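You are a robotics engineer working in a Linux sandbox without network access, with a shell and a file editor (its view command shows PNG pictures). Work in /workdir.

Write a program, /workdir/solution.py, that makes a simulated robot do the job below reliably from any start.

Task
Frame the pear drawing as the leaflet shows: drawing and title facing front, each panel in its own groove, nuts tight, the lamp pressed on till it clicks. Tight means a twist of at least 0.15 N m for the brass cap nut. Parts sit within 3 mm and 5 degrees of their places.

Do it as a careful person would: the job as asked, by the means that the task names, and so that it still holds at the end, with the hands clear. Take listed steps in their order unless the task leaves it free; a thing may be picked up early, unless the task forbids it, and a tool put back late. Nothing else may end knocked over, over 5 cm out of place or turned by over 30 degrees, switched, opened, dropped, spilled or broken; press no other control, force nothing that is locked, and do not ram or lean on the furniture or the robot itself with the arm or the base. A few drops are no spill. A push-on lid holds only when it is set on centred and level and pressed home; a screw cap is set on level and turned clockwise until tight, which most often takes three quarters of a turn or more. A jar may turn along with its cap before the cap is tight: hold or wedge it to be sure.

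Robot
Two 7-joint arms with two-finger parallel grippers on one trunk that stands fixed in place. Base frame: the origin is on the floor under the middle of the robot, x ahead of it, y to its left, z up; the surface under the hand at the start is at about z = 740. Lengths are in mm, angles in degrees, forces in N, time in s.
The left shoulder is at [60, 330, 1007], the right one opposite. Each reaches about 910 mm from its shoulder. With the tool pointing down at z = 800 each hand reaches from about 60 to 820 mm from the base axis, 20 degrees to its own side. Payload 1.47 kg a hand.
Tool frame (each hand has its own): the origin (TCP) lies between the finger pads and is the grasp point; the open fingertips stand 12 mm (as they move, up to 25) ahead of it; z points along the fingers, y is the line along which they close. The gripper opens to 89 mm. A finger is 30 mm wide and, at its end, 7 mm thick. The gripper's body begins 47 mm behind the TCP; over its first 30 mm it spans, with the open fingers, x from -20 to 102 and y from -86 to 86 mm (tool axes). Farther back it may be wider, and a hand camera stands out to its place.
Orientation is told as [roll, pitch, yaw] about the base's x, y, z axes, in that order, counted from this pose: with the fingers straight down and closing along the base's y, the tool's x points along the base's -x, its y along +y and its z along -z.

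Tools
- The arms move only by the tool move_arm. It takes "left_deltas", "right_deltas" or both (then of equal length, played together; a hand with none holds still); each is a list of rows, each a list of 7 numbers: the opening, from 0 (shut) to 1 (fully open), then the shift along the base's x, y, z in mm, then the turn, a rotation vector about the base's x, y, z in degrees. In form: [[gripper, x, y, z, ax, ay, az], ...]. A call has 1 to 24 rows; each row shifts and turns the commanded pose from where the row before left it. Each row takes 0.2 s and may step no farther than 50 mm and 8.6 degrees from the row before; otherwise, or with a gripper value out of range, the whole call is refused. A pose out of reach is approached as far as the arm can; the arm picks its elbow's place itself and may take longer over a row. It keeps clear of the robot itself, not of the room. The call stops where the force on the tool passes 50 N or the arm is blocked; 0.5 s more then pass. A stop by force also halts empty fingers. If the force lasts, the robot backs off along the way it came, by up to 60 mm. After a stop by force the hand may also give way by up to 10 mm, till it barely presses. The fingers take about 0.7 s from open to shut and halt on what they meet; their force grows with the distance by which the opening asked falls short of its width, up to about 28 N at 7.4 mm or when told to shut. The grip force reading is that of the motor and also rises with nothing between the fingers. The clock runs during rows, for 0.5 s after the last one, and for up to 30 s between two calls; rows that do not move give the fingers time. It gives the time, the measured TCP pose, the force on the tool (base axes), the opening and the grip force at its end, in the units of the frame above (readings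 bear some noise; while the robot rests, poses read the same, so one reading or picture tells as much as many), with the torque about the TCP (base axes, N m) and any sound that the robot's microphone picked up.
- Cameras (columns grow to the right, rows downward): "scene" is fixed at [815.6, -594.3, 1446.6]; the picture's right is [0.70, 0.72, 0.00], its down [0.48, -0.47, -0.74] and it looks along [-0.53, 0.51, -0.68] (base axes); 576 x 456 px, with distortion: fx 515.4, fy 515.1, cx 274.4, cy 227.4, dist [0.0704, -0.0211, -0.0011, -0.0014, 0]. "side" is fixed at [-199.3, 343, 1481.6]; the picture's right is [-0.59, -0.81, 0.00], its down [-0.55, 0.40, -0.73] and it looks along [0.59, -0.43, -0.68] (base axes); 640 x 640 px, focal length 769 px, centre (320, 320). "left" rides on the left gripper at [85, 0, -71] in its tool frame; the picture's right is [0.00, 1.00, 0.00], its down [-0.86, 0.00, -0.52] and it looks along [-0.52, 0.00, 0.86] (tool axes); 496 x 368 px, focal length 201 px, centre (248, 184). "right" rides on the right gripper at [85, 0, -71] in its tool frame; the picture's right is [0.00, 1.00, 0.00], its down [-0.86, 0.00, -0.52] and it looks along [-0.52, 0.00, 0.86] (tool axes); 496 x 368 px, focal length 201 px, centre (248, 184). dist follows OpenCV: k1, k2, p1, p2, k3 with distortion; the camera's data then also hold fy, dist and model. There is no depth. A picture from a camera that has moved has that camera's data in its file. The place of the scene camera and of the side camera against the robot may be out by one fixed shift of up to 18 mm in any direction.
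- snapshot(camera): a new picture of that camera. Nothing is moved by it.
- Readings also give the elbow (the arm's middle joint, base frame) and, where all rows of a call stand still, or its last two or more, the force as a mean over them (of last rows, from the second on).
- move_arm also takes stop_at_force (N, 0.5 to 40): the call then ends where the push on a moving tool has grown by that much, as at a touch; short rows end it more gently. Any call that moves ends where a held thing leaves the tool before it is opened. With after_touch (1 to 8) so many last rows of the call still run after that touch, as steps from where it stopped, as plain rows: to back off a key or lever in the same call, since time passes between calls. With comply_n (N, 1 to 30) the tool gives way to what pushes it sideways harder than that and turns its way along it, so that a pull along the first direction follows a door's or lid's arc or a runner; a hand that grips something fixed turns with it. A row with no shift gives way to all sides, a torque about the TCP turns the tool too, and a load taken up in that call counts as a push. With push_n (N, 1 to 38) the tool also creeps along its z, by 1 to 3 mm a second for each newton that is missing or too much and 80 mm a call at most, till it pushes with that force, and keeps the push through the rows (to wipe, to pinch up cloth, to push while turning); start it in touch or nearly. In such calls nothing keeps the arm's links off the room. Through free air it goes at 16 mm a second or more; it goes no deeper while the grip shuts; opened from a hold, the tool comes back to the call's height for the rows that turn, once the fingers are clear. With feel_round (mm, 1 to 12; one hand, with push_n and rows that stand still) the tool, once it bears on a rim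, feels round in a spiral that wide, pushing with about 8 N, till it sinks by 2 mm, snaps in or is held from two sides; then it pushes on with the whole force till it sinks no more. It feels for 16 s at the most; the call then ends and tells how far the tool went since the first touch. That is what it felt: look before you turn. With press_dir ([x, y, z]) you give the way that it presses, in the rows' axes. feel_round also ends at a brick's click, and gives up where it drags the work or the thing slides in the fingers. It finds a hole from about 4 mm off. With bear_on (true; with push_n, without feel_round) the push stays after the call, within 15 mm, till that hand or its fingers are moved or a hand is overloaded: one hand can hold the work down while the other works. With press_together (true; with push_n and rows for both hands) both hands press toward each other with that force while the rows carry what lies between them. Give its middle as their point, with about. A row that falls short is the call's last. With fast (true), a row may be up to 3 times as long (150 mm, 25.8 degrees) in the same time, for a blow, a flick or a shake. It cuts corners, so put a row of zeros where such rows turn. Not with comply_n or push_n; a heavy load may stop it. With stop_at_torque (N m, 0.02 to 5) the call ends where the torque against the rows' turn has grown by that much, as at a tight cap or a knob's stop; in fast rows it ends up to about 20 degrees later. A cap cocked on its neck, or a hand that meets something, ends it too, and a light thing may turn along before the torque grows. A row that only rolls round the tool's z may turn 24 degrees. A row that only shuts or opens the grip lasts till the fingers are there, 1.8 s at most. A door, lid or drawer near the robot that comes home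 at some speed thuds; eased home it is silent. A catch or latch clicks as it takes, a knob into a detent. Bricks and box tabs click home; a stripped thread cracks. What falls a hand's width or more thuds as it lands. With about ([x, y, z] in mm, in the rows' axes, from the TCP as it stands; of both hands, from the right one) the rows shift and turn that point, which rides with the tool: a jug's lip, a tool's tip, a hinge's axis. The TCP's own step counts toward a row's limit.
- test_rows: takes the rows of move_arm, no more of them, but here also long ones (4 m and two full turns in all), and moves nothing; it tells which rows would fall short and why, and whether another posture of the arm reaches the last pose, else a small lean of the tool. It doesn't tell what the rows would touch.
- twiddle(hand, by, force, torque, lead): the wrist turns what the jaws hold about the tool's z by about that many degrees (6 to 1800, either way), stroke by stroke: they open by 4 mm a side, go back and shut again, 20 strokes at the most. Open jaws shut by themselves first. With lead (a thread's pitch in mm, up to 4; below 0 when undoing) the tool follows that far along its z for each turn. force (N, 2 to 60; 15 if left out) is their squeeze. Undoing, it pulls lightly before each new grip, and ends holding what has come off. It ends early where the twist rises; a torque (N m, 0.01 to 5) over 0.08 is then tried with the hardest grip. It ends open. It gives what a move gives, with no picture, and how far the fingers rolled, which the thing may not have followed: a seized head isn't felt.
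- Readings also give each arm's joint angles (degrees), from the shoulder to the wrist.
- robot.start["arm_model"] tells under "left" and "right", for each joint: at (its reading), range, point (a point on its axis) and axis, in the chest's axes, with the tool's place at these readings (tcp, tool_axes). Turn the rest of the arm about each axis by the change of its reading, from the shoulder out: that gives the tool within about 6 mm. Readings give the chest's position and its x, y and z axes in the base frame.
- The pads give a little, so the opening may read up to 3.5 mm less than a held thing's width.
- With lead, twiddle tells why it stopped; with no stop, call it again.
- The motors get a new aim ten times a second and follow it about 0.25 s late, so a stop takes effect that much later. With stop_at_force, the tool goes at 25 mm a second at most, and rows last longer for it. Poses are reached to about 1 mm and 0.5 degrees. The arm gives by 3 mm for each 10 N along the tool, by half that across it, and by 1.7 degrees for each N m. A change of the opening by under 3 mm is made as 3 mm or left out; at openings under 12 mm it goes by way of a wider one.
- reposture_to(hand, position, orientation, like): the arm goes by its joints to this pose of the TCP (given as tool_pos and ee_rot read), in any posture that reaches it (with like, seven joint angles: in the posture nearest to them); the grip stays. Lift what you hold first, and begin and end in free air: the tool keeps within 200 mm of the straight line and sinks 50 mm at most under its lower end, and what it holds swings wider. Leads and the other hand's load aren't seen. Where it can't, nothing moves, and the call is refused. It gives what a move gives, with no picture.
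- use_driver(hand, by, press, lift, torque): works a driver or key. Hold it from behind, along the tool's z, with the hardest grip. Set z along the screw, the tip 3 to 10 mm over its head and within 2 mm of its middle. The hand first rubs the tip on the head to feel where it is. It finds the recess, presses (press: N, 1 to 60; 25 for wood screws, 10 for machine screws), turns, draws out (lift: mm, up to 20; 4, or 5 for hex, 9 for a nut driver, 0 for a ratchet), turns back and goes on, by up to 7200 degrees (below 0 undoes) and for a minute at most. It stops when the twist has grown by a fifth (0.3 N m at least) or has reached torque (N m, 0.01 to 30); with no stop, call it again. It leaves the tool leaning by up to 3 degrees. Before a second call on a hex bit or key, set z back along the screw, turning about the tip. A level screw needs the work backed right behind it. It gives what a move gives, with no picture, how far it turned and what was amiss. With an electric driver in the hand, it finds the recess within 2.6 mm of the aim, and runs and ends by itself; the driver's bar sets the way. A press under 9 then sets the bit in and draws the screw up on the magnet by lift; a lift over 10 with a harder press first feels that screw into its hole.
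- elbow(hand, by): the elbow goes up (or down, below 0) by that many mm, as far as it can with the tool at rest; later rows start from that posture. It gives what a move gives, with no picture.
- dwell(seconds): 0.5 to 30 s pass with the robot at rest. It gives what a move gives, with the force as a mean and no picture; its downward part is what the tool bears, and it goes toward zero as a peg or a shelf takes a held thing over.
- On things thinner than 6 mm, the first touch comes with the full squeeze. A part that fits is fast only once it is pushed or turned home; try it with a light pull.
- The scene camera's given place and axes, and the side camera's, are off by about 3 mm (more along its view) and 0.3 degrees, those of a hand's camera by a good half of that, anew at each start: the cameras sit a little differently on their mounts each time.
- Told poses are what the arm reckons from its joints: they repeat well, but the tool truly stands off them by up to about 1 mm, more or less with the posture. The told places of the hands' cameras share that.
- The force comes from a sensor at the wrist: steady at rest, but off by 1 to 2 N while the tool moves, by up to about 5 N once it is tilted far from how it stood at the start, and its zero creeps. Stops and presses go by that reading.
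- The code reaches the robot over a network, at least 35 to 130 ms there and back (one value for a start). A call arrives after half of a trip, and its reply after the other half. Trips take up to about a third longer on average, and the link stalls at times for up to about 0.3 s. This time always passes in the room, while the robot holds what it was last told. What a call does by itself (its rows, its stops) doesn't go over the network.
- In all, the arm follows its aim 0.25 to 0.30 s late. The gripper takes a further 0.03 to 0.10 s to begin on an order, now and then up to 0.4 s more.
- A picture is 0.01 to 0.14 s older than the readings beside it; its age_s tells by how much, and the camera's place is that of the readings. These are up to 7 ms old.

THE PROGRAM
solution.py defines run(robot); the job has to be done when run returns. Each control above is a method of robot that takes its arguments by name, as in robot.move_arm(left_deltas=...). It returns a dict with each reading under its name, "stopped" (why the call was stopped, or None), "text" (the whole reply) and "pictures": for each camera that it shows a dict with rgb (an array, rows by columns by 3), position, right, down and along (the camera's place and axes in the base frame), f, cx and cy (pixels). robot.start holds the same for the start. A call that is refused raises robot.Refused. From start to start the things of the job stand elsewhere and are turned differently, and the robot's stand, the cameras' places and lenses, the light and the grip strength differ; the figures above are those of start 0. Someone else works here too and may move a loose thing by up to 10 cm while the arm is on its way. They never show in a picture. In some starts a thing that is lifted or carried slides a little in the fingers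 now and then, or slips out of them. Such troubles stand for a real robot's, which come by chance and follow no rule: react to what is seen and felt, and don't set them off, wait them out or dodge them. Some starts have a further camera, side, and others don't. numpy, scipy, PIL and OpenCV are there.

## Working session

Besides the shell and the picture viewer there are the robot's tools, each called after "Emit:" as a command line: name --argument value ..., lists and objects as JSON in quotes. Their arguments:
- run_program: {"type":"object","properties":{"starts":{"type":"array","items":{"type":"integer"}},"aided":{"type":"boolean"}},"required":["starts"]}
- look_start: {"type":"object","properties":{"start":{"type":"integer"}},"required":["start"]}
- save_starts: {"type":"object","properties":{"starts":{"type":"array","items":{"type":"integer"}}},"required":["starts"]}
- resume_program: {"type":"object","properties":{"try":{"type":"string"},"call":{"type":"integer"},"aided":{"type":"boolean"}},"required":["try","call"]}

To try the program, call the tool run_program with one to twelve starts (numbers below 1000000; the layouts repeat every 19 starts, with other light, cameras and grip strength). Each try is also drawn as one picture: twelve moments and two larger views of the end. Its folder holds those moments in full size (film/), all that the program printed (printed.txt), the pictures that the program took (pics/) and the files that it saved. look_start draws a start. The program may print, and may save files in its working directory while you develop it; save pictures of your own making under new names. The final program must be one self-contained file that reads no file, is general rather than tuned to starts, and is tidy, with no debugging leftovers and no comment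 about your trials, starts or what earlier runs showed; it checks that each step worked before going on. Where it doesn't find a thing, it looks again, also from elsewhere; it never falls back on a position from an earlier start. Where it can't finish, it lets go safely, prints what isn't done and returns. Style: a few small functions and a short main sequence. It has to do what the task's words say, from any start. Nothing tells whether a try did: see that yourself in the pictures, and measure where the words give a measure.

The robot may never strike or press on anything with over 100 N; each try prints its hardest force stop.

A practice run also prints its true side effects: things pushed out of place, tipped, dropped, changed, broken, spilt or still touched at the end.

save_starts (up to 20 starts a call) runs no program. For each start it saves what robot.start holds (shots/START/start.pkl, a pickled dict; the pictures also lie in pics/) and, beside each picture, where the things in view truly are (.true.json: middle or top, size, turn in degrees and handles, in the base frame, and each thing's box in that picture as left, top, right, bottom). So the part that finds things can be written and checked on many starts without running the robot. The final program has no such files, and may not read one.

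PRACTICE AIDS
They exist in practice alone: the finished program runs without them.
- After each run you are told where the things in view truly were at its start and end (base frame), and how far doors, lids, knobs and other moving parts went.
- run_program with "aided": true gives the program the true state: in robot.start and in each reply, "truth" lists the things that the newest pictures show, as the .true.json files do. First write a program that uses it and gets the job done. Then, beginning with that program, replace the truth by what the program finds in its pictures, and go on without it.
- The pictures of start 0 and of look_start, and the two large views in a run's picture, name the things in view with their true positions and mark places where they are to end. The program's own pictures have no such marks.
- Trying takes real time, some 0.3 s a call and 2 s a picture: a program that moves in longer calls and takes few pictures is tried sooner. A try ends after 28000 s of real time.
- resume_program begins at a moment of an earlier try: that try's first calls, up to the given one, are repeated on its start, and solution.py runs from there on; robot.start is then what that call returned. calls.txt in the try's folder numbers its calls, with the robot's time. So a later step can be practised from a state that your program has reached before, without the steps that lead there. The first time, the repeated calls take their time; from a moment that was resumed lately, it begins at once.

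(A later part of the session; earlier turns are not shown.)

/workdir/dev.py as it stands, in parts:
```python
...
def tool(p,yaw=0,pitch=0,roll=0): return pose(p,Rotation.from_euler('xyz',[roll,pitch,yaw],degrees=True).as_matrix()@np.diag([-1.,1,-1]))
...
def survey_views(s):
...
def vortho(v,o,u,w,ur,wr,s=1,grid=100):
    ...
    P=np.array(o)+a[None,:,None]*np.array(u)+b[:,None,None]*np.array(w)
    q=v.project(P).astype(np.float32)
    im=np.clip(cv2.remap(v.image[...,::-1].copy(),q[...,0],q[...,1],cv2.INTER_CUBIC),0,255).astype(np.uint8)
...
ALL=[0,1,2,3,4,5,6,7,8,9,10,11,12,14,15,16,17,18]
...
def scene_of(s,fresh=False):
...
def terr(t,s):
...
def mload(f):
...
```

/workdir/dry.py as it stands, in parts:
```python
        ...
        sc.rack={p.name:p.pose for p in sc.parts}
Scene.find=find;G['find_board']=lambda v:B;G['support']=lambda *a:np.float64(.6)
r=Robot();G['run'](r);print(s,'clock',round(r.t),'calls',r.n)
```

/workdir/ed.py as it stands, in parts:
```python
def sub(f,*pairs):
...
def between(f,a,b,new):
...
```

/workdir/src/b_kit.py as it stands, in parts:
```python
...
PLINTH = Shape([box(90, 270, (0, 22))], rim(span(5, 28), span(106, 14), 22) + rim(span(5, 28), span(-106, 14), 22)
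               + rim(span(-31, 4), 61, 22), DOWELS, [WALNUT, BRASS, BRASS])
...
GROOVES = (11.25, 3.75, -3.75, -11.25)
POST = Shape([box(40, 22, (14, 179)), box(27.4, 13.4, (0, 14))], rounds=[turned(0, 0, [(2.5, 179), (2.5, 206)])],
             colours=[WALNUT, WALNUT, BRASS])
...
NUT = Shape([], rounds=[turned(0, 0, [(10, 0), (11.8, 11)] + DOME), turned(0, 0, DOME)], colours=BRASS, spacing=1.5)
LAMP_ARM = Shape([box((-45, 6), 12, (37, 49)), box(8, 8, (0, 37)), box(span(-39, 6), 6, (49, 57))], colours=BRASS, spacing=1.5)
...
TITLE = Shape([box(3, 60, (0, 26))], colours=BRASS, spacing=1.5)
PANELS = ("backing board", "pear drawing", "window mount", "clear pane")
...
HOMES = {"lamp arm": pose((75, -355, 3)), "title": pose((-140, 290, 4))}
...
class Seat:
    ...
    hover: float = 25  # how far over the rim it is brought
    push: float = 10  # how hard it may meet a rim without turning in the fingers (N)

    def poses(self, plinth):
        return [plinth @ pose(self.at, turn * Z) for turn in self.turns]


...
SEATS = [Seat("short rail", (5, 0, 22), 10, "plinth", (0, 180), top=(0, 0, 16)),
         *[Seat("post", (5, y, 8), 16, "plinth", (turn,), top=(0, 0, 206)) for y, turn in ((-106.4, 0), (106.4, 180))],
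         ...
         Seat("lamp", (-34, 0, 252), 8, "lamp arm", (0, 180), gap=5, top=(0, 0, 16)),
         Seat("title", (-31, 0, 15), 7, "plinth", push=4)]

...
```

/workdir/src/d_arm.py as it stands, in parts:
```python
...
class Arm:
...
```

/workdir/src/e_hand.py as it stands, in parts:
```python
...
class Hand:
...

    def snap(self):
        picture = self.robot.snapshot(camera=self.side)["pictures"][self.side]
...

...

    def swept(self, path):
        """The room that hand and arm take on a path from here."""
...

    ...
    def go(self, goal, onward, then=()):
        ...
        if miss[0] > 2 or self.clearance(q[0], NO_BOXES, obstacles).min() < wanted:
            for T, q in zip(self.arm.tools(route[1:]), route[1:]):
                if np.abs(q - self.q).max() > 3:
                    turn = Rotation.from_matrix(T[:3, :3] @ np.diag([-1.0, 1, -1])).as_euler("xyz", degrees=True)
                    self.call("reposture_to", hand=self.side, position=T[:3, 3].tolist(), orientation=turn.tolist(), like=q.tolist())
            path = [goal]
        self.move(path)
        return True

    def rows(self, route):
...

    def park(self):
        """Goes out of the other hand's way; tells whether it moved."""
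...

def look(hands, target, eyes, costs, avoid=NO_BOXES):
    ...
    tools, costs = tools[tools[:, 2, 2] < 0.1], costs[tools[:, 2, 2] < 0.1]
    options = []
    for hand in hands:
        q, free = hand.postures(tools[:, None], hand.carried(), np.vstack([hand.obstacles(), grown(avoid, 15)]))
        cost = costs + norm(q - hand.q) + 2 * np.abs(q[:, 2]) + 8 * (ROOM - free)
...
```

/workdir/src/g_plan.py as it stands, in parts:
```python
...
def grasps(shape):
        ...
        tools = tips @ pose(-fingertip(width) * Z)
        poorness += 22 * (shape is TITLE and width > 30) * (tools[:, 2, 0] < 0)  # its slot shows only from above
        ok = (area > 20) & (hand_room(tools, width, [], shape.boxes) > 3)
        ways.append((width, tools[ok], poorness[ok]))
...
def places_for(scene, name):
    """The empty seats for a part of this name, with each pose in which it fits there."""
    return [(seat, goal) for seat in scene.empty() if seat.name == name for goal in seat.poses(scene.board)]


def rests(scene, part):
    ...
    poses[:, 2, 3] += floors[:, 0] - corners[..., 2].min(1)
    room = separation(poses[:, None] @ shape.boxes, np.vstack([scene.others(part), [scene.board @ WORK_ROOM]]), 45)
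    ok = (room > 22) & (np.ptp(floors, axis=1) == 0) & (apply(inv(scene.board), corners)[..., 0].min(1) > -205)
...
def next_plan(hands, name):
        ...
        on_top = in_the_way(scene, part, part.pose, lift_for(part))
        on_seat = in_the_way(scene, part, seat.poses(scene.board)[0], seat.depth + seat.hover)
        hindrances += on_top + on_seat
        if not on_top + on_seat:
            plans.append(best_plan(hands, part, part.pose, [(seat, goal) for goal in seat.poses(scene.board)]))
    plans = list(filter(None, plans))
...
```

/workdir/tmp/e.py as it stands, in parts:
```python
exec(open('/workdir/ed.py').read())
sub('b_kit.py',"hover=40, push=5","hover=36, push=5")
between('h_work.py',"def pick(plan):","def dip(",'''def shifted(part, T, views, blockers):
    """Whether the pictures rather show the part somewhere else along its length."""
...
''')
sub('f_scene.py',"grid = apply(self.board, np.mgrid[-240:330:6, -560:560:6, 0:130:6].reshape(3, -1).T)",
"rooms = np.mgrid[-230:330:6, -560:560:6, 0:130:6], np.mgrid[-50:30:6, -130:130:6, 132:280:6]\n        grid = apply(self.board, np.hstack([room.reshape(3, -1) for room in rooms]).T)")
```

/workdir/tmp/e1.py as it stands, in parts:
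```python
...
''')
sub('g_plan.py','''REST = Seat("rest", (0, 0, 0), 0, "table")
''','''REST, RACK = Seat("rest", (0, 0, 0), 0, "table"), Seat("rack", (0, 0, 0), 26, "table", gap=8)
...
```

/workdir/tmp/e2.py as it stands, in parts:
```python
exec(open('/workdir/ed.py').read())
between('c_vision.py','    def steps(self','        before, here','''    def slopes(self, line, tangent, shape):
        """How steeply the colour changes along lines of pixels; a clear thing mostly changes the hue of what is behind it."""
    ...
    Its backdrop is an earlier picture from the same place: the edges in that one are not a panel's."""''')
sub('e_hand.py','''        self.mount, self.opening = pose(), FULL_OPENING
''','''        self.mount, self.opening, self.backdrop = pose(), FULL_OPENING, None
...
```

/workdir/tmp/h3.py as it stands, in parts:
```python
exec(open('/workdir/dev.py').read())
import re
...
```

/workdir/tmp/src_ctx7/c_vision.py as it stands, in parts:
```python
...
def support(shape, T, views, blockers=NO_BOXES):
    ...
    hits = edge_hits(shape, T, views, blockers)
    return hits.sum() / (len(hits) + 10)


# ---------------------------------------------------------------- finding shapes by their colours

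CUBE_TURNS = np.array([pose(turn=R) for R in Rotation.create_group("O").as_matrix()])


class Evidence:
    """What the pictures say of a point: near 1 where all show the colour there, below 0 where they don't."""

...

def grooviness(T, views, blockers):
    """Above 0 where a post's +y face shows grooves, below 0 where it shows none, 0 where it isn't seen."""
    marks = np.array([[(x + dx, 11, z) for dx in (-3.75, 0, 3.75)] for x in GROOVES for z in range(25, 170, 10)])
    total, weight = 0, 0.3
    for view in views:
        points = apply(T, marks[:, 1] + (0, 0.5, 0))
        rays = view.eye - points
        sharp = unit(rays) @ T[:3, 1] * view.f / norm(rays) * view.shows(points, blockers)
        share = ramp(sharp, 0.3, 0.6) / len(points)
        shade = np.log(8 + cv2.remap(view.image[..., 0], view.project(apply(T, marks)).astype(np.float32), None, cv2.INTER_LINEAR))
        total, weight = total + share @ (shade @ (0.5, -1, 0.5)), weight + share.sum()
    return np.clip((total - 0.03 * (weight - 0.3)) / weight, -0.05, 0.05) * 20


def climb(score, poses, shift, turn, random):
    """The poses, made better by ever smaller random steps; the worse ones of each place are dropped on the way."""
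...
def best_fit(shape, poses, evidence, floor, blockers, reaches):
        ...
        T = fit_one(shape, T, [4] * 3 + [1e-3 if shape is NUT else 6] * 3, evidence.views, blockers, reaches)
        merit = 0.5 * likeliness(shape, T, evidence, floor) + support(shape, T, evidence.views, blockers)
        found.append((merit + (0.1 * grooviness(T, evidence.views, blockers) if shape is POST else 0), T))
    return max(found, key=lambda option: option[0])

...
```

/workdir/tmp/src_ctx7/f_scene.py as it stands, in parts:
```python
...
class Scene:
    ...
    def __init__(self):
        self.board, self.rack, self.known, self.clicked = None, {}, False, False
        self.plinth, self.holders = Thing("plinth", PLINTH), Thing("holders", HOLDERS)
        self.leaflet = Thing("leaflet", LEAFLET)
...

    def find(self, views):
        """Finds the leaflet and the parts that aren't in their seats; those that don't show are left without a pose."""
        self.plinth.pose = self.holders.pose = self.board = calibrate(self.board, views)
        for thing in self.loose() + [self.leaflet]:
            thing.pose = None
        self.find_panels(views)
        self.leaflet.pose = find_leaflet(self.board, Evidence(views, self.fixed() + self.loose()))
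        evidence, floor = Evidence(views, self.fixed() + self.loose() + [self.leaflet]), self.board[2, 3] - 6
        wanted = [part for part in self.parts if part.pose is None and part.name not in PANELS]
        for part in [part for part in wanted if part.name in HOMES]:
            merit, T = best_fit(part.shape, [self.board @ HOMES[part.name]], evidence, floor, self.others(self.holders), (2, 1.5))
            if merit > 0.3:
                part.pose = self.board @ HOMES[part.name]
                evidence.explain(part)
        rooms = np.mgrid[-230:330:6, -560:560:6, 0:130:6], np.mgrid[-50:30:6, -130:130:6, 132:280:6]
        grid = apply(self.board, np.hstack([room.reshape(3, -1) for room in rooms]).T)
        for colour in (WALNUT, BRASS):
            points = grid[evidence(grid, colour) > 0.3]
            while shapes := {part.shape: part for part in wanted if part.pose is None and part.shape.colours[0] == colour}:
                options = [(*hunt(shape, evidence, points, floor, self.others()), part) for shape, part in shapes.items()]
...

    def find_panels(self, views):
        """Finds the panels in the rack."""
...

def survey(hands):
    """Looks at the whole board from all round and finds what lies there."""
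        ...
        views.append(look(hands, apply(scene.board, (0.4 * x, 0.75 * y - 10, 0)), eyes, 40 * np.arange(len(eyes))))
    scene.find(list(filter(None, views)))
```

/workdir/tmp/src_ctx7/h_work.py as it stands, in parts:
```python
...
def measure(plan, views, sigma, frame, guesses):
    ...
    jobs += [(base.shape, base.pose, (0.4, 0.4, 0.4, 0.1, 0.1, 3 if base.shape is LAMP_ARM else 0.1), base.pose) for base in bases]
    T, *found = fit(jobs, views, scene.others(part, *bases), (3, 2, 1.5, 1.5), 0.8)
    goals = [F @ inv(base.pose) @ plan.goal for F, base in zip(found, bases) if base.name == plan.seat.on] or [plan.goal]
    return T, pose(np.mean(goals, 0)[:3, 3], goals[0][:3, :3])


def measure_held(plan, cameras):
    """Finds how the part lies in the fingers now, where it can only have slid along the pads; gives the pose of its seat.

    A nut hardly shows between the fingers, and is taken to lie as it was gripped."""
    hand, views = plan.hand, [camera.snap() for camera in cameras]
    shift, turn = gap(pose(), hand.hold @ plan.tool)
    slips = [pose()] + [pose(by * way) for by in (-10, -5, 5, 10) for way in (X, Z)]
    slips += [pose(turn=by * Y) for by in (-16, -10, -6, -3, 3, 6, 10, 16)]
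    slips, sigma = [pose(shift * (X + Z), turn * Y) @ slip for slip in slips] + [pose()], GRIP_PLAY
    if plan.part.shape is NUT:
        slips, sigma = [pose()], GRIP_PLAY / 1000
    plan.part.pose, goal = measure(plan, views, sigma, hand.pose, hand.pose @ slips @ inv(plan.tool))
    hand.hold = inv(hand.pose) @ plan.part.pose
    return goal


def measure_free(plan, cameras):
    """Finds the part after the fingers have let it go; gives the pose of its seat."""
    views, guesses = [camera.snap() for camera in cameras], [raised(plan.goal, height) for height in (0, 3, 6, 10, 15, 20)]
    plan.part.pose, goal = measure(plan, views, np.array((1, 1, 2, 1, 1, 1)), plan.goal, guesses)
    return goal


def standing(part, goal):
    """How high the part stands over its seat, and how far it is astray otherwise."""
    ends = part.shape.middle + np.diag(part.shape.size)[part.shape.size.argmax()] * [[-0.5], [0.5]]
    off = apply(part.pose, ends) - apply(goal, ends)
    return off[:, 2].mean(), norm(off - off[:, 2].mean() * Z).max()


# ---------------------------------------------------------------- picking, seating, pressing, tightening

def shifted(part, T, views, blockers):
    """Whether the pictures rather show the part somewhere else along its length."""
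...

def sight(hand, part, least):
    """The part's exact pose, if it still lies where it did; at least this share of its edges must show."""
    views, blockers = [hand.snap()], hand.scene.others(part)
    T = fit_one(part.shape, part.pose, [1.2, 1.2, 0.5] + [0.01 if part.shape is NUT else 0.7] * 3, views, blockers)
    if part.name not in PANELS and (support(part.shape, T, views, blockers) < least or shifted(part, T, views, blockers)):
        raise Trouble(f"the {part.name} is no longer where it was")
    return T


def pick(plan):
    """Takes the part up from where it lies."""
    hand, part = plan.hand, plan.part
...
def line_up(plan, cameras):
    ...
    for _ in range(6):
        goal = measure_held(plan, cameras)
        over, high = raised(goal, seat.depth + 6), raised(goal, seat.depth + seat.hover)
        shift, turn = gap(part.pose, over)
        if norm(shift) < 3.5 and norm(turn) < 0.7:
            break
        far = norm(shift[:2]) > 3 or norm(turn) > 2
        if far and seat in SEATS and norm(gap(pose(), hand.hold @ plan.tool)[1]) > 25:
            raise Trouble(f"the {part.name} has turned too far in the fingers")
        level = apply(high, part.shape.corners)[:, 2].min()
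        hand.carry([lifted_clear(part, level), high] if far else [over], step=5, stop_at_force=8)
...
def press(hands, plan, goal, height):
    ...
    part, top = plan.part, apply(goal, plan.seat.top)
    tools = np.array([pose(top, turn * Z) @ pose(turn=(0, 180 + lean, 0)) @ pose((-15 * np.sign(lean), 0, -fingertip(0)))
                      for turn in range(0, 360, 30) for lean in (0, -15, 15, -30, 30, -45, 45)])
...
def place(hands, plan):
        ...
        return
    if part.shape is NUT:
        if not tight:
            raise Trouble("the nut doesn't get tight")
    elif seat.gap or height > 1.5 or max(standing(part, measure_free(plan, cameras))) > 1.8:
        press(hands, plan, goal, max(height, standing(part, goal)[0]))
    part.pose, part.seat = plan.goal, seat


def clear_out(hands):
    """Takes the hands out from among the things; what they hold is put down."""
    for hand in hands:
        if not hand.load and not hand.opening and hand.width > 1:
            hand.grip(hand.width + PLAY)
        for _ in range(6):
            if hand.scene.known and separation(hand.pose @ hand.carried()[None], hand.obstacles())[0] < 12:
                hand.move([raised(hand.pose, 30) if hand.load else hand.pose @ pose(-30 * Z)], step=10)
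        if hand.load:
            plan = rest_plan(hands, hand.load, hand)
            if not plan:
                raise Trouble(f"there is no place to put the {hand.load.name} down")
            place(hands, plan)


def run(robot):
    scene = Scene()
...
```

```bash
cd /workdir
cat > tmp/k4.py <<'E'
exec(open('/workdir/dev.py').read())
import re
FLIP=pose(turn=180*Z)
for s in sys.argv[1:]:
    run=glob.glob(f'/workdir/runs/02[89]_start{s}')[-1];out=[];pl=[]
    for f in sorted(glob.glob(run+'/m*.pk'),key=lambda f:int(re.search(r'm(\d+).pk',f).group(1))):
        m=mload(f);p=m['part'];sc=m['scene'];n=re.search(r'm(\d+).pk',f).group(1)
        if p.shape is POST:
            b=sc.others(p);g=[[grooviness(T,[v],b) for v in m['views']] for T in (m['T'],m['T']@FLIP)]
            out.append(n+('s' if 'goal' not in m else '')+':'+'/'.join('%d'%round(10*(a-c)) for a,c in zip(*g)))
        if 'goal' in m and m['seat'] is not None:
            p.pose=m['T'];b=grown(sc.others(sc.plinth),-.3)
            F=fit([(PLINTH,sc.plinth.pose,(.4,.4,.4,.1,.1,.1),sc.plinth.pose)],m['views'],b,(3,2,1.5,1.5),.8)[0]
            h=edge_hits(PLINTH,F,m['views'],b);pl.append((round(h.sum()/(len(h)+10),2),len(h),p.name[:6],n))
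    print(s,' '.join(out));print('    plinth low',sorted(pl)[:3],'median',np.median([x[0] for x in pl]),flush=True)
E
export OMP_NUM_THREADS=1 OPENBLAS_NUM_THREADS=1; (python tmp/k4.py 1 19 21 23 24 26 27 > tmp/o1.txt 2>&1 &  python tmp/k4.py 28 29 31 32 33 37 > tmp/o2.txt 2>&1; wait); cat tmp/o1.txt tmp/o2.txt | sed 's/np.float64//g; s/np.float32//g'
```

```text
1 
    plinth low [((0.21), 432, 'title', '218'), ((0.24), 296, 'title', '166'), ((0.25), 275, 'title', '150')] median 0.26
19 89s:10 93s:10 101:0/10 104:0/10 107:0/10 112:0/10 116s:4 120s:6 128:10/7 131:10/8 134:10/7 139:5/4
    plinth low [((0.39), 502, 'short ', '42'), ((0.41), 463, 'short ', '51'), ((0.42), 461, 'short ', '60')] median 0.57
21 134s:10 138s:10 145:-10 147:-10 149:-10 151:-10 153:-10 155:-10 157:-10 159:-10 161:-10 163:-10 165:-10 167:-10 169:-10 171:-10 173:-10 175:-10 177:-10 179:-10 181:-10 183:-10 185:-10 187:-10 189:-10 191:-10 193:-10 195:-10 197:-10 199:-10 201:-10 203:-10 205:-10 207:-10 209:-10 217:10/-10 220:10/-10 223:10/-10 226:-1/-10 230:10/10 251s:10 255s:10 264:0/10 267:0/10 270:0/10 273:0/10 278:0/10 281s:3 285s:6 294:6/8 297:0/8 300:6/8 305:1/4
    plinth low [((0.0), 0, 'post', '203'), ((0.01), 9, 'post', '155'), ((0.02), 9, 'post', '191')] median 0.52
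23 58s:10 62s:10 73:0/10 76:0/10 79:0/10 84:3/10 88s:4 92s:6 101:1/6 104:2/6 107:2/6 111:1/4 114s:4 118s:6 129:0/6 132:1/6 135:1/6 139:1/4 145s:3 149s:2 158:2/10 161:2/10 164:2/10 167:2/10 172:3/10
    plinth low [((0.37), 478, 'title', '532'), ((0.38), 476, 'title', '504'), ((0.41), 459, 'title', '637')] median 0.52
24 57s:4 61s:6 69:-5/7 72:2/7 75:0/7 80:1/4 84s:10 88s:10 99:1/10 102:0/10 105:0/10 110:0/10
    plinth low [((0.39), 420, 'title', '457'), ((0.39), 465, 'title', '442'), ((0.42), 418, 'title', '469')] median 0.665
26 52s:2 56s:0 65:0/0 68:0/10 71:0/10 74:0/10 77:0/10 82:0/10 85s:5 89s:6 98:-10/6 101:-10/7 104:-9/7 109:-5/4
    plinth low [((0.49), 225, 'post', '104'), ((0.52), 214, 'post', '101'), ((0.54), 389, 'title', '440')] median 0.79
27 54s:0 58s:0 68:5/0 71:5/0 74:4/0 79:4/0 83s:2 87s:1 95:-9/1 98:-6/2 101:4/2 106:-5/3
    plinth low [((0.45), 474, 'short ', '43'), ((0.46), 507, 'short ', '46'), ((0.5), 154, 'nut', '275')] median 0.6
28 56s:4 60s:6 68:4/6 71:1/7 74:1/7 77:0/6 80:0/6 85:0/4 91s:10 95s:10 105:0/10 108:0/10 111:0/10 116:0/10
    plinth low [((0.38), 454, 'short ', '47'), ((0.41), 445, 'short ', '44'), ((0.43), 460, 'post', '116')] median 0.65
29 79s:10 83s:10 92:0/10 95:0/10 98:0/10 103:0/10 107s:4 111s:6 137s:4 141s:5 147:6 149:6 151:6 154:4 159s:3 163s:2 173:4/0 176:2/0 179:2/0 182:3/0 185:2/0 188:2/0 191:1/-1 194:1/-1 197:1/0 200:1/0 203:1/0 206:1/0 209:1/0 214:3/0
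    plinth low [((0.45), 145, 'nut', '384'), ((0.45), 474, 'short ', '67'), ((0.45), 532, 'post', '214')] median 0.55
31 57s:0 61s:0 69:10/0 72:10/0 75:10/0 80:10/0 85s:4 89s:6 101:4/5 104:4/5 107:4/5 111:4/4 115s:3 119s:2 131:2/0 134:2/0 137:2/0 142:2/0
    plinth low [((0.31), 392, 'title', '486'), ((0.33), 328, 'title', '489'), ((0.34), 324, 'title', '501')] median 0.59
32 59s:4 63s:7 72:6/0 75:7/0 78:7/0 81:8/0 84:7/0 89:3/0 139s:0 143s:0 152:4/0 155:4/0 158:3/0 163:4/0
    plinth low [((0.35), 394, 'title', '731'), ((0.36), 478, 'title', '715'), ((0.37), 371, 'title', '580')] median 0.48
33 32s:5 36s:7 45:5/5 48:5/6 51:5/5 55:4/4 90s:0 94s:0 103:0/10 106:0/10 109:0/10 114:0/10 117s:4 121s:8 132:5/0 135:6/0 138:7/0 143:4/0
    plinth low [((0.36), 456, 'title', '624'), ((0.39), 353, 'title', '633'), ((0.4), 276, 'lamp a', '430')] median 0.535
37 58s:0 62s:1 70:10/2 73:-10/2 76:-8/1 81:10/0 84s:0 88s:0 97:0/0 100:0/0 103:0/0 108:0/0
    plinth low [((0.42), 541, 'short ', '54'), ((0.43), 495, 'short ', '49'), ((0.44), 492, 'short ', '46')] median 0.78
```

```bash
cd /workdir && cat > tmp/k5.py <<'E'
exec(open('/workdir/dev.py').read())
import re
FLIP=pose(turn=180*Z)
def amp(T,view,blockers):
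    across=np.arange(-15,15,1.25)
    marks=np.array([[(x,11,z) for x in across] for z in range(25,170,10)])
    points=apply(T,marks[:,12]+(0,.5,0));rays=view.eye-points
    sharp=unit(rays)@T[:3,1]*view.f/norm(rays)*view.shows(points,blockers)*view.shows(apply(T,marks[:,0]+(0,.5,0)),blockers)*view.shows(apply(T,marks[:,-1]+(0,.5,0)),blockers)
    share=ramp(sharp,.3,.6)/len(points)
    shade=np.log(8+cv2.remap(view.image[...,0],view.project(apply(T,marks)).astype(np.float32),None,cv2.INTER_LINEAR))
    c=shade@np.exp(2j*np.pi*across/7.5)/12
    return share.sum(),share@c/(share.sum()+1e-9),(share@sharp)/(share.sum()+1e-9)
rows=[]
for s in sys.argv[1:]:
    run=glob.glob(f'/workdir/runs/02[89]_start{s}')[-1];out=[]
    fs=sorted(glob.glob(run+'/m*.pk'),key=lambda f:int(re.search(r'm(\d+).pk',f).group(1)))
    items=[]
    for f in fs[:40]:
        m=mload(f);p=m['part'];n=re.search(r'm(\d+).pk',f).group(1)
        if p.shape is POST: items.append((n,m['T'],m['views'],m['scene'].others(p)))
    st=load(sorted(glob.glob(run+'/state*.pk'),key=lambda f:int(re.search(r'state(\d+)',f).group(1)))[0]);vs=survey_views(s)
    for v in vs: v.hand.mount=st['mounts'][v.hand.side]
    sc=Scene();sc.board=sc.plinth.pose=sc.holders.pose=st['board'];sc.leaflet.pose=st['leaflet']
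    for p,(T,k) in zip(sc.parts,st['parts']): p.pose=T
    for k in(1,2):
        if sc.parts[k].pose is not None:
            b=sc.others(sc.parts[k]);T=sc.parts[k].pose
            A=[[amp(F,v,b) for v in vs] for F in(T,T@FLIP)]
            print(s,'survey post',k,'old %.1f %.1f'%(grooviness(T,vs,b),grooviness(T@FLIP,vs,b)),[('w%.1f a%.3f'%(sum(a[0] for a in B),sum(a[0]*abs(a[1]) for a in B)/(sum(a[0] for a in B)+1e-9))) for B in A])
            items.append(('s',T,vs,b))
    for n,T,views,b in items:
        for v in views:
            for side,F in enumerate((T,T@FLIP)):
                w,c,sh=amp(F,v,b)
                if w>.15: rows.append((side,sh,abs(c),w,int(s)))
pickle.dump(rows,open(f'/workdir/tmp/gr{sys.argv[1]}.pk','wb'))
E
export OMP_NUM_THREADS=1 OPENBLAS_NUM_THREADS=1; (python tmp/k5.py 19 21 23 24 26 27 > tmp/o1.txt 2>&1 &  python tmp/k5.py 28 29 31 32 33 37 > tmp/o2.txt 2>&1; wait); cat tmp/o1.txt tmp/o2.txt; python - <<'E'
import pickle,numpy as np
R=np.array(pickle.load(open('/workdir/tmp/gr19.pk','rb'))+pickle.load(open('/workdir/tmp/gr28.pk','rb')))
R=R[R[:,4]!=37]
for side in(0,1):
  for a,b in((.3,.45),(.45,.6),(.6,.9),(.9,3)):
    k=(R[:,0]==side)&(R[:,1]>=a)&(R[:,1]<b)
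    if k.any(): print(side,a,b,k.sum(),np.percentile(R[k,2],[0,10,50,90,100]).round(3))
E
```

```text
19 survey post 1 old 1.0 0.0 ['w1.3 a0.108', 'w0.0 a0.000']
19 survey post 2 old 0.0 -0.4 ['w0.0 a0.000', 'w1.1 a0.004']
21 survey post 1 old 0.0 -0.4 ['w0.0 a0.000', 'w0.9 a0.008']
21 survey post 2 old 1.0 0.0 ['w1.7 a0.138', 'w0.0 a0.000']
23 survey post 1 old 1.0 0.0 ['w0.1 a0.258', 'w0.0 a0.000']
23 survey post 2 old 0.0 -0.4 ['w0.0 a0.000', 'w1.0 a0.013']
24 survey post 1 old 0.0 -0.3 ['w0.0 a0.000', 'w0.4 a0.006']
24 survey post 2 old 1.0 0.0 ['w1.4 a0.299', 'w0.0 a0.000']
26 survey post 1 old 0.0 -0.5 ['w0.0 a0.000', 'w1.6 a0.006']
26 survey post 2 old 0.0 -0.4 ['w0.0 a0.000', 'w1.2 a0.005']
27 survey post 1 old 0.0 -0.4 ['w0.0 a0.000', 'w1.2 a0.005']
27 survey post 2 old 1.0 -0.1 ['w0.1 a0.267', 'w0.1 a0.001']
28 survey post 1 old 1.0 0.0 ['w1.6 a0.117', 'w0.0 a0.000']
28 survey post 2 old 0.0 -0.3 ['w0.0 a0.000', 'w0.5 a0.003']
29 survey post 2 old 0.0 -0.5 ['w0.0 a0.000', 'w1.3 a0.007']
31 survey post 1 old 0.0 -0.5 ['w0.0 a0.000', 'w1.6 a0.010']
31 survey post 2 old 0.2 0.0 ['w0.0 a0.181', 'w0.0 a0.000']
32 survey post 1 old 0.0 0.0 ['w0.0 a0.000', 'w0.0 a0.000']
32 survey post 2 old 0.7 -0.0 ['w0.0 a0.301', 'w0.0 a0.006']
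33 survey post 1 old 0.0 -0.5 ['w0.0 a0.000', 'w1.8 a0.003']
33 survey post 2 old 1.0 -0.0 ['w0.0 a0.449', 'w0.0 a0.000']
37 survey post 1 old 0.0 0.0 ['w0.0 a0.000', 'w0.0 a0.000']
37 survey post 2 old 1.0 -0.0 ['w0.1 a0.330', 'w0.0 a0.005']
0 0.3 0.45 9 [0.026 0.037 0.109 0.191 0.285]
0 0.45 0.6 13 [0.111 0.117 0.164 0.523 0.551]
0 0.6 0.9 14 [0.497 0.499 0.602 0.846 0.882]
0 0.9 3 39 [0.078 0.134 0.597 0.764 0.806]
1 0.3 0.45 22 [0.001 0.002 0.005 0.012 0.015]
1 0.45 0.6 30 [0.001 0.002 0.004 0.012 0.023]
1 0.6 0.9 10 [0.003 0.005 0.01  0.014 0.016]
1 0.9 3 70 [0.    0.003 0.008 0.012 0.016]
```

```bash
cd /workdir && python - <<'E'
exec(open('/workdir/ed.py').read())
sub('g_plan.py','''        poorness += 22 * (shape is TITLE and width > 30) * (tools[:, 2, 0] < 0)  # its slot shows only from above
''','',
'for goal in seat.poses(scene.board)]\n\n','for goal in seat.poses(scene.plinth.pose)]\n\n',
'seat.poses(scene.board)[0], seat.depth','seat.poses(scene.plinth.pose)[0], seat.depth',
'for goal in seat.poses(scene.board)]))','for goal in seat.poses(scene.plinth.pose)]))',
'[scene.board @ WORK_ROOM]','[scene.plinth.pose @ WORK_ROOM]')
# vision
between('c_vision.py','def grooviness(','def climb(','''def grooviness(T, views, blockers):
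    """Up to 1 where a post's +y face shows grooves, below 0 where it shows none, 0 where it isn't seen."""
    across = np.arange(-15, 15, 1.25)
    marks = apply(T, [[(x, 11.5, z) for x in across] for z in range(25, 170, 10)])
    total, weight = 0, 0.3
    for view in views:
        rays, shows = view.eye - marks[:, 12], view.shows(marks[:, 0], blockers) & view.shows(marks[:, -1], blockers)
        share = ramp(unit(rays) @ T[:3, 1] * view.f / norm(rays), 0.3, 0.6) * shows / len(marks)
        shade = np.log(8 + cv2.remap(view.image[..., 0], view.project(marks).astype(np.float32), None, cv2.INTER_LINEAR))
        ripple = abs(share @ shade @ np.exp(2j * np.pi * across / (GROOVES[0] - GROOVES[1]))) / 12
        total, weight = total + ripple - 0.04 * share.sum(), weight + share.sum()
    return min(1, 25 * total / weight)


''')
sub('c_vision.py','''        merit = 0.5 * likeliness(shape, T, evidence, floor) + support(shape, T, evidence.views, blockers)
        found.append((merit + (0.1 * grooviness(T, evidence.views, blockers) if shape is POST else 0), T))
''','''        found.append((0.5 * likeliness(shape, T, evidence, floor) + support(shape, T, evidence.views, blockers), T))
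''')
# scene
between('f_scene.py','    def find(self, views):','        rooms = np.mgrid','''    def find(self, views):
        """Finds the plinth, the leaflet and the loose parts, first where they last were; those that don't show get no pose."""
        if not self.known:
            self.plinth.pose = self.holders.pose = self.board = calibrate(self.board, views)
        hints = {part: self.board @ HOMES[part.name] for part in self.parts if part.name in HOMES and not self.known}
        hints |= {part: part.pose for part in self.loose() if part.name not in PANELS}
        for thing in self.loose() + [self.leaflet]:
            thing.pose = None
        self.find_panels(views)
        self.find_plinth(views)
        self.leaflet.pose = find_leaflet(self.board, Evidence(views, self.fixed() + self.loose()))
        evidence, floor = Evidence(views, self.fixed() + self.loose() + [self.leaflet]), self.board[2, 3] - 6
        for part, T in hints.items():
            merit, F = best_fit(part.shape, [T], evidence, floor, self.others(self.holders), (2, 1.5))
            if merit > (0.3 if part.name in HOMES else 0.75):
                part.pose = T if part.name in HOMES else self.settled(part.shape, F, views)
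                evidence.explain(part)
        wanted = [part for part in self.parts if part.pose is None and part.name not in PANELS]
''')
sub('f_scene.py','''    def find_panels(self, views):''','''    def find_plinth(self, views):
        """Finds the plinth anew, in case it was pushed; what is seated on it goes along."""
        before = self.plinth.pose
        around = np.array([before @ pose((x, y, 0), yaw * Z) for x in range(-100, 101, 5) for y in range(-100, 101, 5)
                           for yaw in range(-20, 21, 5)])
        rough = around[Evidence(views, [self.holders] + self.loose()).score(PLINTH, around).argmax()]
        options = []
        for T, liking in ((before, 0.1), (rough, 0)):
            blockers = np.vstack([boxes_of(self.loose()), T @ inv(before) @ boxes_of(self.fixed()[2:])])
            T = fit_one(PLINTH, T, (4, 4, 1e-3, 1e-3, 1e-3, 2), views, blockers, (6, 4, 3, 2, 1.5))
            options.append((support(PLINTH, T, views, blockers) + liking, T))
        move = max(options, key=lambda option: option[0])[1] @ inv(before)
        for thing in [self.plinth] + self.fixed()[2:]:
            thing.pose = move @ thing.pose

    def find_panels(self, views):''',
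'''def survey(hands):''','''def find_grooves(hands, post, views):
    """Turns the post's pose so that its grooves are where the pictures show them; looks closer where they don't tell."""
    turns, blockers = [post.pose, post.pose @ pose(turn=180 * Z)], hands[0].scene.others(post)
    for tries_left in (2, 1, 0):
        votes = [grooviness(T, views, blockers) for T in turns]
        if np.ptp(votes) > 0.4 or not tries_left:
            break
        ways = unit(RANDOM.normal(size=(400, 3)))
        squareness = np.abs(ways @ post.pose[:3, 1])
        ok = (squareness > 0.55) & (ways[:, 2] > 0.3) & ~hidden(post.middle + 200 * ways, post.middle, grown(blockers, -1))
        eyes, costs = post.middle + 200 * ways[ok][:40], -400 * squareness[ok][:40]
        views = list(filter(None, views + [look(hands, post.middle, eyes, costs)]))
    post.pose = turns[np.argmax(votes)]


def survey(hands):''',
'''    scene.find(list(filter(None, views)))
''','''    views = list(filter(None, views))
    scene.find(views)
    for part in scene.loose():
        if part.shape is POST:
            find_grooves(hands, part, views)
''')
# hand
sub('e_hand.py','''            for T, q in zip(self.arm.tools(route[1:]), route[1:]):
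                if np.abs(q - self.q).max() > 3:
                    turn = Rotation.from_matrix(T[:3, :3] @ np.diag([-1.0, 1, -1])).as_euler("xyz", degrees=True)
                    self.call("reposture_to", hand=self.side, position=T[:3, 3].tolist(), orientation=turn.tolist(), like=q.tolist())
            path = [goal]
        self.move(path)
        return True
''','''            if not all(np.abs(q - self.q).max() < 3 or self.reposture(q) for q in route[1:]):
                return False
            path = [goal]
        self.move(path)
        return True

    def reposture(self, q, halvings=3):
        """Goes to a posture by the joints, half the way first where the robot won't go at once; tells whether it got there."""
        T = self.arm.tools(q[None])[0]
        turn = Rotation.from_matrix(T[:3, :3] @ np.diag([-1.0, 1, -1])).as_euler("xyz", degrees=True)
        try:
            self.call("reposture_to", hand=self.side, position=T[:3, 3].tolist(), orientation=turn.tolist(), like=q.tolist())
            return True
        except self.robot.Refused:
            return halvings > 0 and all(self.reposture(via, halvings - 1) for via in ((self.q + q) / 2, q))
''',
'''    def snap(self):''','''    def push_down(self, **options):
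        """Presses straight down with a steady, light force."""
        self.call("move_arm", **{self.side + "_deltas": [[0] * 7] * 8}, push_n=8, press_dir=[0, 0, -1], **options)

    def snap(self):''',
'''    def swept(self, path):''','''    def room(self, poses):
        """How free the bare hand is at each of these poses."""
        return separation(np.array(poses)[:, None] @ hand_boxes(self.width), np.vstack([self.obstacles(), self.other.body()]))

    def swept(self, path):''',
'''    def park(self):''','''    def back_off(self):
        """Takes the hand, and what it holds, out from among the things, by the first way that is free for it."""
        for _ in range(7):
            back = -self.pose[:3, 2]
            ways = [Z, back, unit(back * (1, 1, 0))] if self.load else [back, Z, unit(back * (1, 1, 0))]
            paths = [[pose(by * way) @ self.pose for by in range(0, 31, 5)] for way in ways]
            free = [path for path in paths if self.room(path).min() > min(3, *self.room(path[:1])) - 1]
            clear = separation(self.pose @ self.carried()[None], self.obstacles())[0] > 12
            if clear or not free or self.move(free[0][-1:], step=5, stop_at_force=15)["stopped"]:
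                return

    def park(self):''',
'''    options = []
    for hand in hands:
        q, free = hand.postures(tools[:, None]''','''    options = []
    for hand in hands:
        q, free = hand.postures(tools[:, None]''')
# work
sub('h_work.py','''    T, *found = fit(jobs, views, scene.others(part, *bases), (3, 2, 1.5, 1.5), 0.8)
''','''    T, *found = fit(jobs, views, scene.others(part, *bases), (3, 2, 1.5, 1.5), 0.8)
    hits = edge_hits(PLINTH, found[0], views, grown(np.vstack([scene.others(part, scene.plinth), T @ shape.boxes]), -0.3))
    if plan.seat in SEATS and len(hits) > 150 and hits.mean() < 0.2:
        raise Trouble("the plinth is no longer where it was")
''')
between('h_work.py','def measure_held(','def standing(','''def measure_held(plan, cameras):
    """Finds how the part lies in the fingers now; gives the pose of its seat.

    It can only have slid along the pads, or be wedged aslant between them, which holds them apart.
    A nut or the title hardly shows between the fingers, and is taken to lie as it was gripped."""
    hand, shape, views = plan.hand, plan.part.shape, [camera.snap() for camera in cameras]
    shift, turn = gap(pose(), hand.hold @ plan.tool)
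    slips = [pose()] + [pose(by * way) for by in (-10, -5, 5, 10) for way in (X, Z)]
    slips += [pose(turn=by * Y) for by in (-16, -10, -6, -3, 3, 6, 10, 16)]
    slips, sigma = [pose(shift * (X + Z), turn * Y) @ slip for slip in slips] + [pose()], GRIP_PLAY
    if shape in (NUT, TITLE):
        slips, sigma = [pose()], GRIP_PLAY / 1000
    elif hand.width > plan.width + 0.5 and plan.width > 20:
        slips += [slips[0] @ pose(turn=by * plan.tool[shape.size.argmax(), :3]) for by in (-10, -5, 5, 10)]
        sigma = np.maximum(sigma, (0, 0, 0, 2, 0, 2))
    plan.part.pose, goal = measure(plan, views, sigma, hand.pose, hand.pose @ slips @ inv(plan.tool))
    hand.hold = inv(hand.pose) @ plan.part.pose
    return goal


def measure_free(plan, cameras):
    """Finds the part after the fingers have let it go; gives the pose of its seat."""
    views, guesses = [camera.snap() for camera in cameras], [raised(plan.goal, height) for height in (0, 3, 6, 10, 15, 20)]
    sigma = np.array((1, 1, 2, 1, 1, 1))
    if plan.seat is REST:
        guesses, sigma = guesses[:1], np.array((2, 2, 1e-3, 1e-3, 1e-3, 2))
    plan.part.pose, goal = measure(plan, views, sigma, pose(plan.goal[:3, 3]), guesses)
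    return goal


''')
between('h_work.py','def sight(','def pick(','''def sight(hand, part, least):
    """The part's exact pose, if it still lies where it did; at least this share of its edges must show."""
    views, blockers = [hand.snap()], hand.scene.others(part)
    T = fit_one(part.shape, part.pose, [1.2, 1.2, 0.5] + [0.01 if part.shape is NUT else 0.7] * 3, views, blockers)
    if part.name not in PANELS and (support(part.shape, T, views, blockers) < least or shifted(part, T, views, blockers)):
        hand.scene.lost.append(part)
        raise Trouble(f"the {part.name} is no longer where it was")
    return part.pose if part.shape is TITLE else T  # so thin a plate is known better than one picture tells


''')
sub('f_scene.py','''for part in self.loose() if part.name not in PANELS}
''','''for part in self.loose() if part.name not in PANELS and part not in self.lost}
        self.lost = []
''','''        self.board, self.rack, self.known, self.clicked = None, {}, False, False
''','''        self.board, self.rack, self.lost, self.known, self.clicked = None, {}, [], False, False
''')
sub('h_work.py','''        if far and seat in SEATS and norm(gap(pose(), hand.hold @ plan.tool)[1]) > 25:
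            raise Trouble(f"the {part.name} has turned too far in the fingers")
''','''        cramped = hand.room([high, over] @ inv(hand.hold)).min() < 0
        if far and (cramped or seat in SEATS and norm(gap(pose(), hand.hold @ plan.tool)[1]) > 25):
            raise Trouble(f"the {part.name} has slid too far in the fingers")
''',
'''        goal = measure_held(plan, cameras)
        height, astray = standing(part, goal)
        if seat is REST or height < (max(entry, seat.gap) + seat.depth) / 2 and astray < 3.5:
''','''        goal = measure_held(plan, cameras)
        for search in ({}, {"feel_round": 4}) if seat.felt else ():
            if standing(part, goal)[0] > seat.depth / 2:
                hand.push_down(**search)
        height, astray = standing(part, goal)
        if seat is REST or height < (max(entry, seat.gap) + seat.depth) / 2 and (seat.felt or astray < 3.5):
''',
'pose((-15 * np.sign(lean), 0, -fingertip(0)))','pose((15 * np.sign(lean), 0, -fingertip(0)))',
'''    if part.shape is NUT:
        if not tight:
            raise Trouble("the nut doesn't get tight")
    elif''','''    if part.shape is NUT:
        if not tight:
            raise Trouble("the nut doesn't get tight")
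    elif seat.felt:
        if max(standing(part, measure_free(plan, cameras))) > 5:
            raise Trouble(f"the {part.name} isn't in its slot")
    elif''')
between('h_work.py','def clear_out(','def run(','''def clear_out(hands):
    """Takes the hands out from among the things; what they hold is put down."""
    for hand in hands:
        if not hand.load and not hand.opening and hand.width > 1:
            hand.grip(hand.width + PLAY)
        if hand.scene.known:
            hand.back_off()
        if hand.load:
            plan = rest_plan(hands, hand.load, hand)
            if not plan:
                raise Trouble(f"there is no place to put the {hand.load.name} down")
            place(hands, plan)


''')
sub('b_kit.py','''    push: float = 10  # how hard it may meet a rim without turning in the fingers (N)
''','''    push: float = 10  # how hard it may meet a rim without turning in the fingers (N)
    felt: bool = False  # whether its slot is so narrow that the hand has to feel round for it
''','"plinth", push=4)]','"plinth", push=4, felt=True)]')
E
cat > tmp/k6.py <<'E'
exec(open('/workdir/dev.py').read())
for lean in (-30,30):
    T=pose(turn=(0,180+lean,0))@pose((15*np.sign(lean),0,-fingertip(0)));print(lean,apply(T,[(x,0,fingertip(0)) for x in(-15,15)]).round(1).tolist())
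E
python tmp/k6.py; cat tmp/t5.py
```

```text
-30 [[26.0, 0.0, 15.0], [0.0, 0.0, 0.0]]
30 [[0.0, 0.0, 0.0], [-26.0, 0.0, 15.0]]
exec(open('/workdir/dev.py').read())
_bf=best_fit;hm=[]
def best_fit(shape,poses,*a):
    r=_bf(shape,poses,*a)
    if shape in (TITLE,LAMP_ARM): hm.append(round(float(r[0]),2))
    return r
for s in (list(map(int,sys.argv[1:])) or ALL):
    t0=time.time();hm.clear();sc=scene_of(s,True)
    print(s,round(time.time()-t0),[(p.name[:3],terr(p,s)) for p in sc.parts[:9]],hm[:2],flush=True)
```

```bash
cd /workdir && python - <<'E'
exec(open('/workdir/ed.py').read())
s=open('/workdir/src/h_work.py').read();i=s.index('def shifted(');j=s.index('def sight(')
open('/workdir/src/h_work.py','w').write(s[:i]+s[j:])
sub('c_vision.py','''    return hits.sum() / (len(hits) + 10)
''','''    return hits.sum() / (len(hits) + 10)


def shifted(shape, T, views, blockers):
    """Whether the pictures rather show the shape somewhere else along its length."""
    along = np.eye(3)[shape.size.argmax()]
    here, *there = [(edge_hits(shape, T @ pose(by * along), views, blockers) - 0.15).sum()
                    for by in (0, *range(-100, -9, 2), *range(10, 101, 2))]
    return shape is not NUT and max(there) > 1.2 * max(0, here) + 6
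''')
sub('h_work.py','''        hand.scene.lost.append(part)
''','','shifted(part, T, views, blockers)','shifted(part.shape, T, views, blockers)')
sub('f_scene.py',''' and part not in self.lost}
        self.lost = []
''','}\n','self.board, self.rack, self.lost, self.known, self.clicked = None, {}, [], False, False','self.board, self.rack, self.known, self.clicked = None, {}, False, False',
'''            merit, F = best_fit(part.shape, [T], evidence, floor, self.others(self.holders), (2, 1.5))
            if merit > (0.3 if part.name in HOMES else 0.75):
''','''            merit, F = best_fit(part.shape, [T], evidence, floor, self.others(self.holders), (4, 2, 1.5))
            if merit > 0.3 if part.name in HOMES else merit > 0.9 and not shifted(part.shape, F, views, self.others()):
''')
E
cat > tmp/t5.py <<'E'
exec(open('/workdir/dev.py').read())
_bf=best_fit;hm=[]
def best_fit(shape,poses,*a):
    r=_bf(shape,poses,*a)
    if shape in (TITLE,LAMP_ARM): hm.append(round(float(r[0]),2))
    return r
for s in (list(map(int,sys.argv[1:])) or ALL):
    t0=time.time();hm.clear()
    try: old=[p.pose for p in scene_of(s).parts]
    except Exception: old=None
    sc=scene_of(s,True);vs=survey_views(s);calibrate(sc.board,vs);g=[]
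    for k in (1,2):
        p=sc.parts[k]
        if p.pose is None: continue
        v=[grooviness(T,vs,sc.others(p)) for T in (p.pose,p.pose@pose(turn=180*Z))]
        T=p.pose@pose(turn=180*Z*np.argmax(v))
        d=min(norm(gap(T,O)[1]) for O in old[1:3] if O is not None) if old else -1
        g.append((round(float(np.ptp(v)),1),round(d)))
    print(s,round(time.time()-t0),[terr(p,s) for p in sc.parts[:9]],hm[:2],'groove',g,flush=True)
E
mkdir -p tmp/scenes_old && cp tmp/scene[0-9]*.pk tmp/scenes_old/ && bash both.sh tmp/t5.py
```

```text
0 25 [3.8, 0.7, 2.7, 1.0, 0.7, 1.1, 1.2, 1.7, 1.2] [0.99, 0.6] groove [(1.0, 0), (0.7, 0)]
1 26 [2.4, 1.9, 0.6, 1.2, 1.2, 1.4, 2.4, 0.9, 1.6] [1.0, 0.63] groove [(1.0, 0), (0.7, 0)]
2 31 [1.7, 1.8, 1.8, 0.7, 2.1, 1.4, 2.4, 2.6, 1.1] [0.94, 0.43] groove [(1.0, 0), (0.6, 0)]
3 26 [1.2, 1.0, 0.5, 0.8, None, 1.5, 0.7, 0.6, 0.9] [1.07, 0.86] groove [(1.0, 0), (0.7, 0)]
4 25 [1.4, 1.0, 1.5, 0.1, 2.5, 1.1, 1.5, 1.1, 1.0] [0.9, 0.58] groove [(0.5, 0), (0.4, 0)]
5 25 [0.5, 1.9, 1.7, 0.5, 1.5, 1.4, 1.5, 1.0, 0.9] [1.01, 0.54] groove [(1.0, 1), (0.5, 1)]
6 26 [0.9, 1.4, 1.1, 1.4, 1.2, 1.3, 0.9, 1.2, 0.7] [1.05, 0.65] groove [(0.7, 0), (0.1, 0)]
7 27 [0.9, 2.1, 1.2, 1.7, None, 1.3, 1.2, 2.2, 0.4] [1.07, 0.77] groove [(0.7, 0), (0.8, 0)]
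8 25 [1.0, 1.0, 1.0, 1.2, 2.2, 2.3, 0.7, 2.3, 1.0] [0.89, 0.65] groove [(1.0, 0), (0.7, 0)]
9 25 [0.7, 0.5, 1.1, 0.6, 0.6, 0.6, 0.6, 1.3, 0.6] [1.06, 0.78] groove [(1.0, 0), (0.6, 0)]
10 27 [1.9, 0.5, 0.8, 0.6, 1.6, 0.9, 0.7, 1.0, 0.4] [0.97, 0.6] groove [(0.7, 0), (0.7, 0)]
11 28 [0.6, 0.7, 0.9, 0.6, 0.8, 1.4, 2.1, 0.5, 0.1] [1.0, 0.75] groove [(0.0, 0), (0.7, 0)]
12 26 [1.0, 0.3, 0.5, 0.6, 0.9, 0.9, 1.3, 0.3, 0.4] [0.95, 0.74] groove [(0.6, 0), (0.1, 0)]
14 27 [0.8, 0.7, 0.5, 0.4, 0.9, 1.3, 0.6, 0.5, 1.0] [1.1, 0.76] groove [(0.8, 0), (0.0, 0)]
15 24 [0.8, 0.9, 0.9, 0.6, 0.2, 0.4, 1.0, 0.4, 0.5] [1.0, 0.6] groove [(0.7, 0), (0.5, 0)]
16 26 [1.4, 0.9, 0.5, 0.9, 0.8, 0.6, 1.1, 0.6, 1.0] [0.84, 0.68] groove [(0.5, 0), (0.0, 0)]
17 27 [1.2, 0.8, 0.8, 0.6, 0.9, 0.6, 0.6, 0.6, 0.5] [1.06, 0.68] groove [(0.8, 0), (0.0, 0)]
18 25 [0.9, 1.2, 0.9, 0.6, 1.2, 1.7, 2.2, 1.7, 0.7] [0.93, 0.71] groove [(0.0, 0), (0.0, 0)]
```

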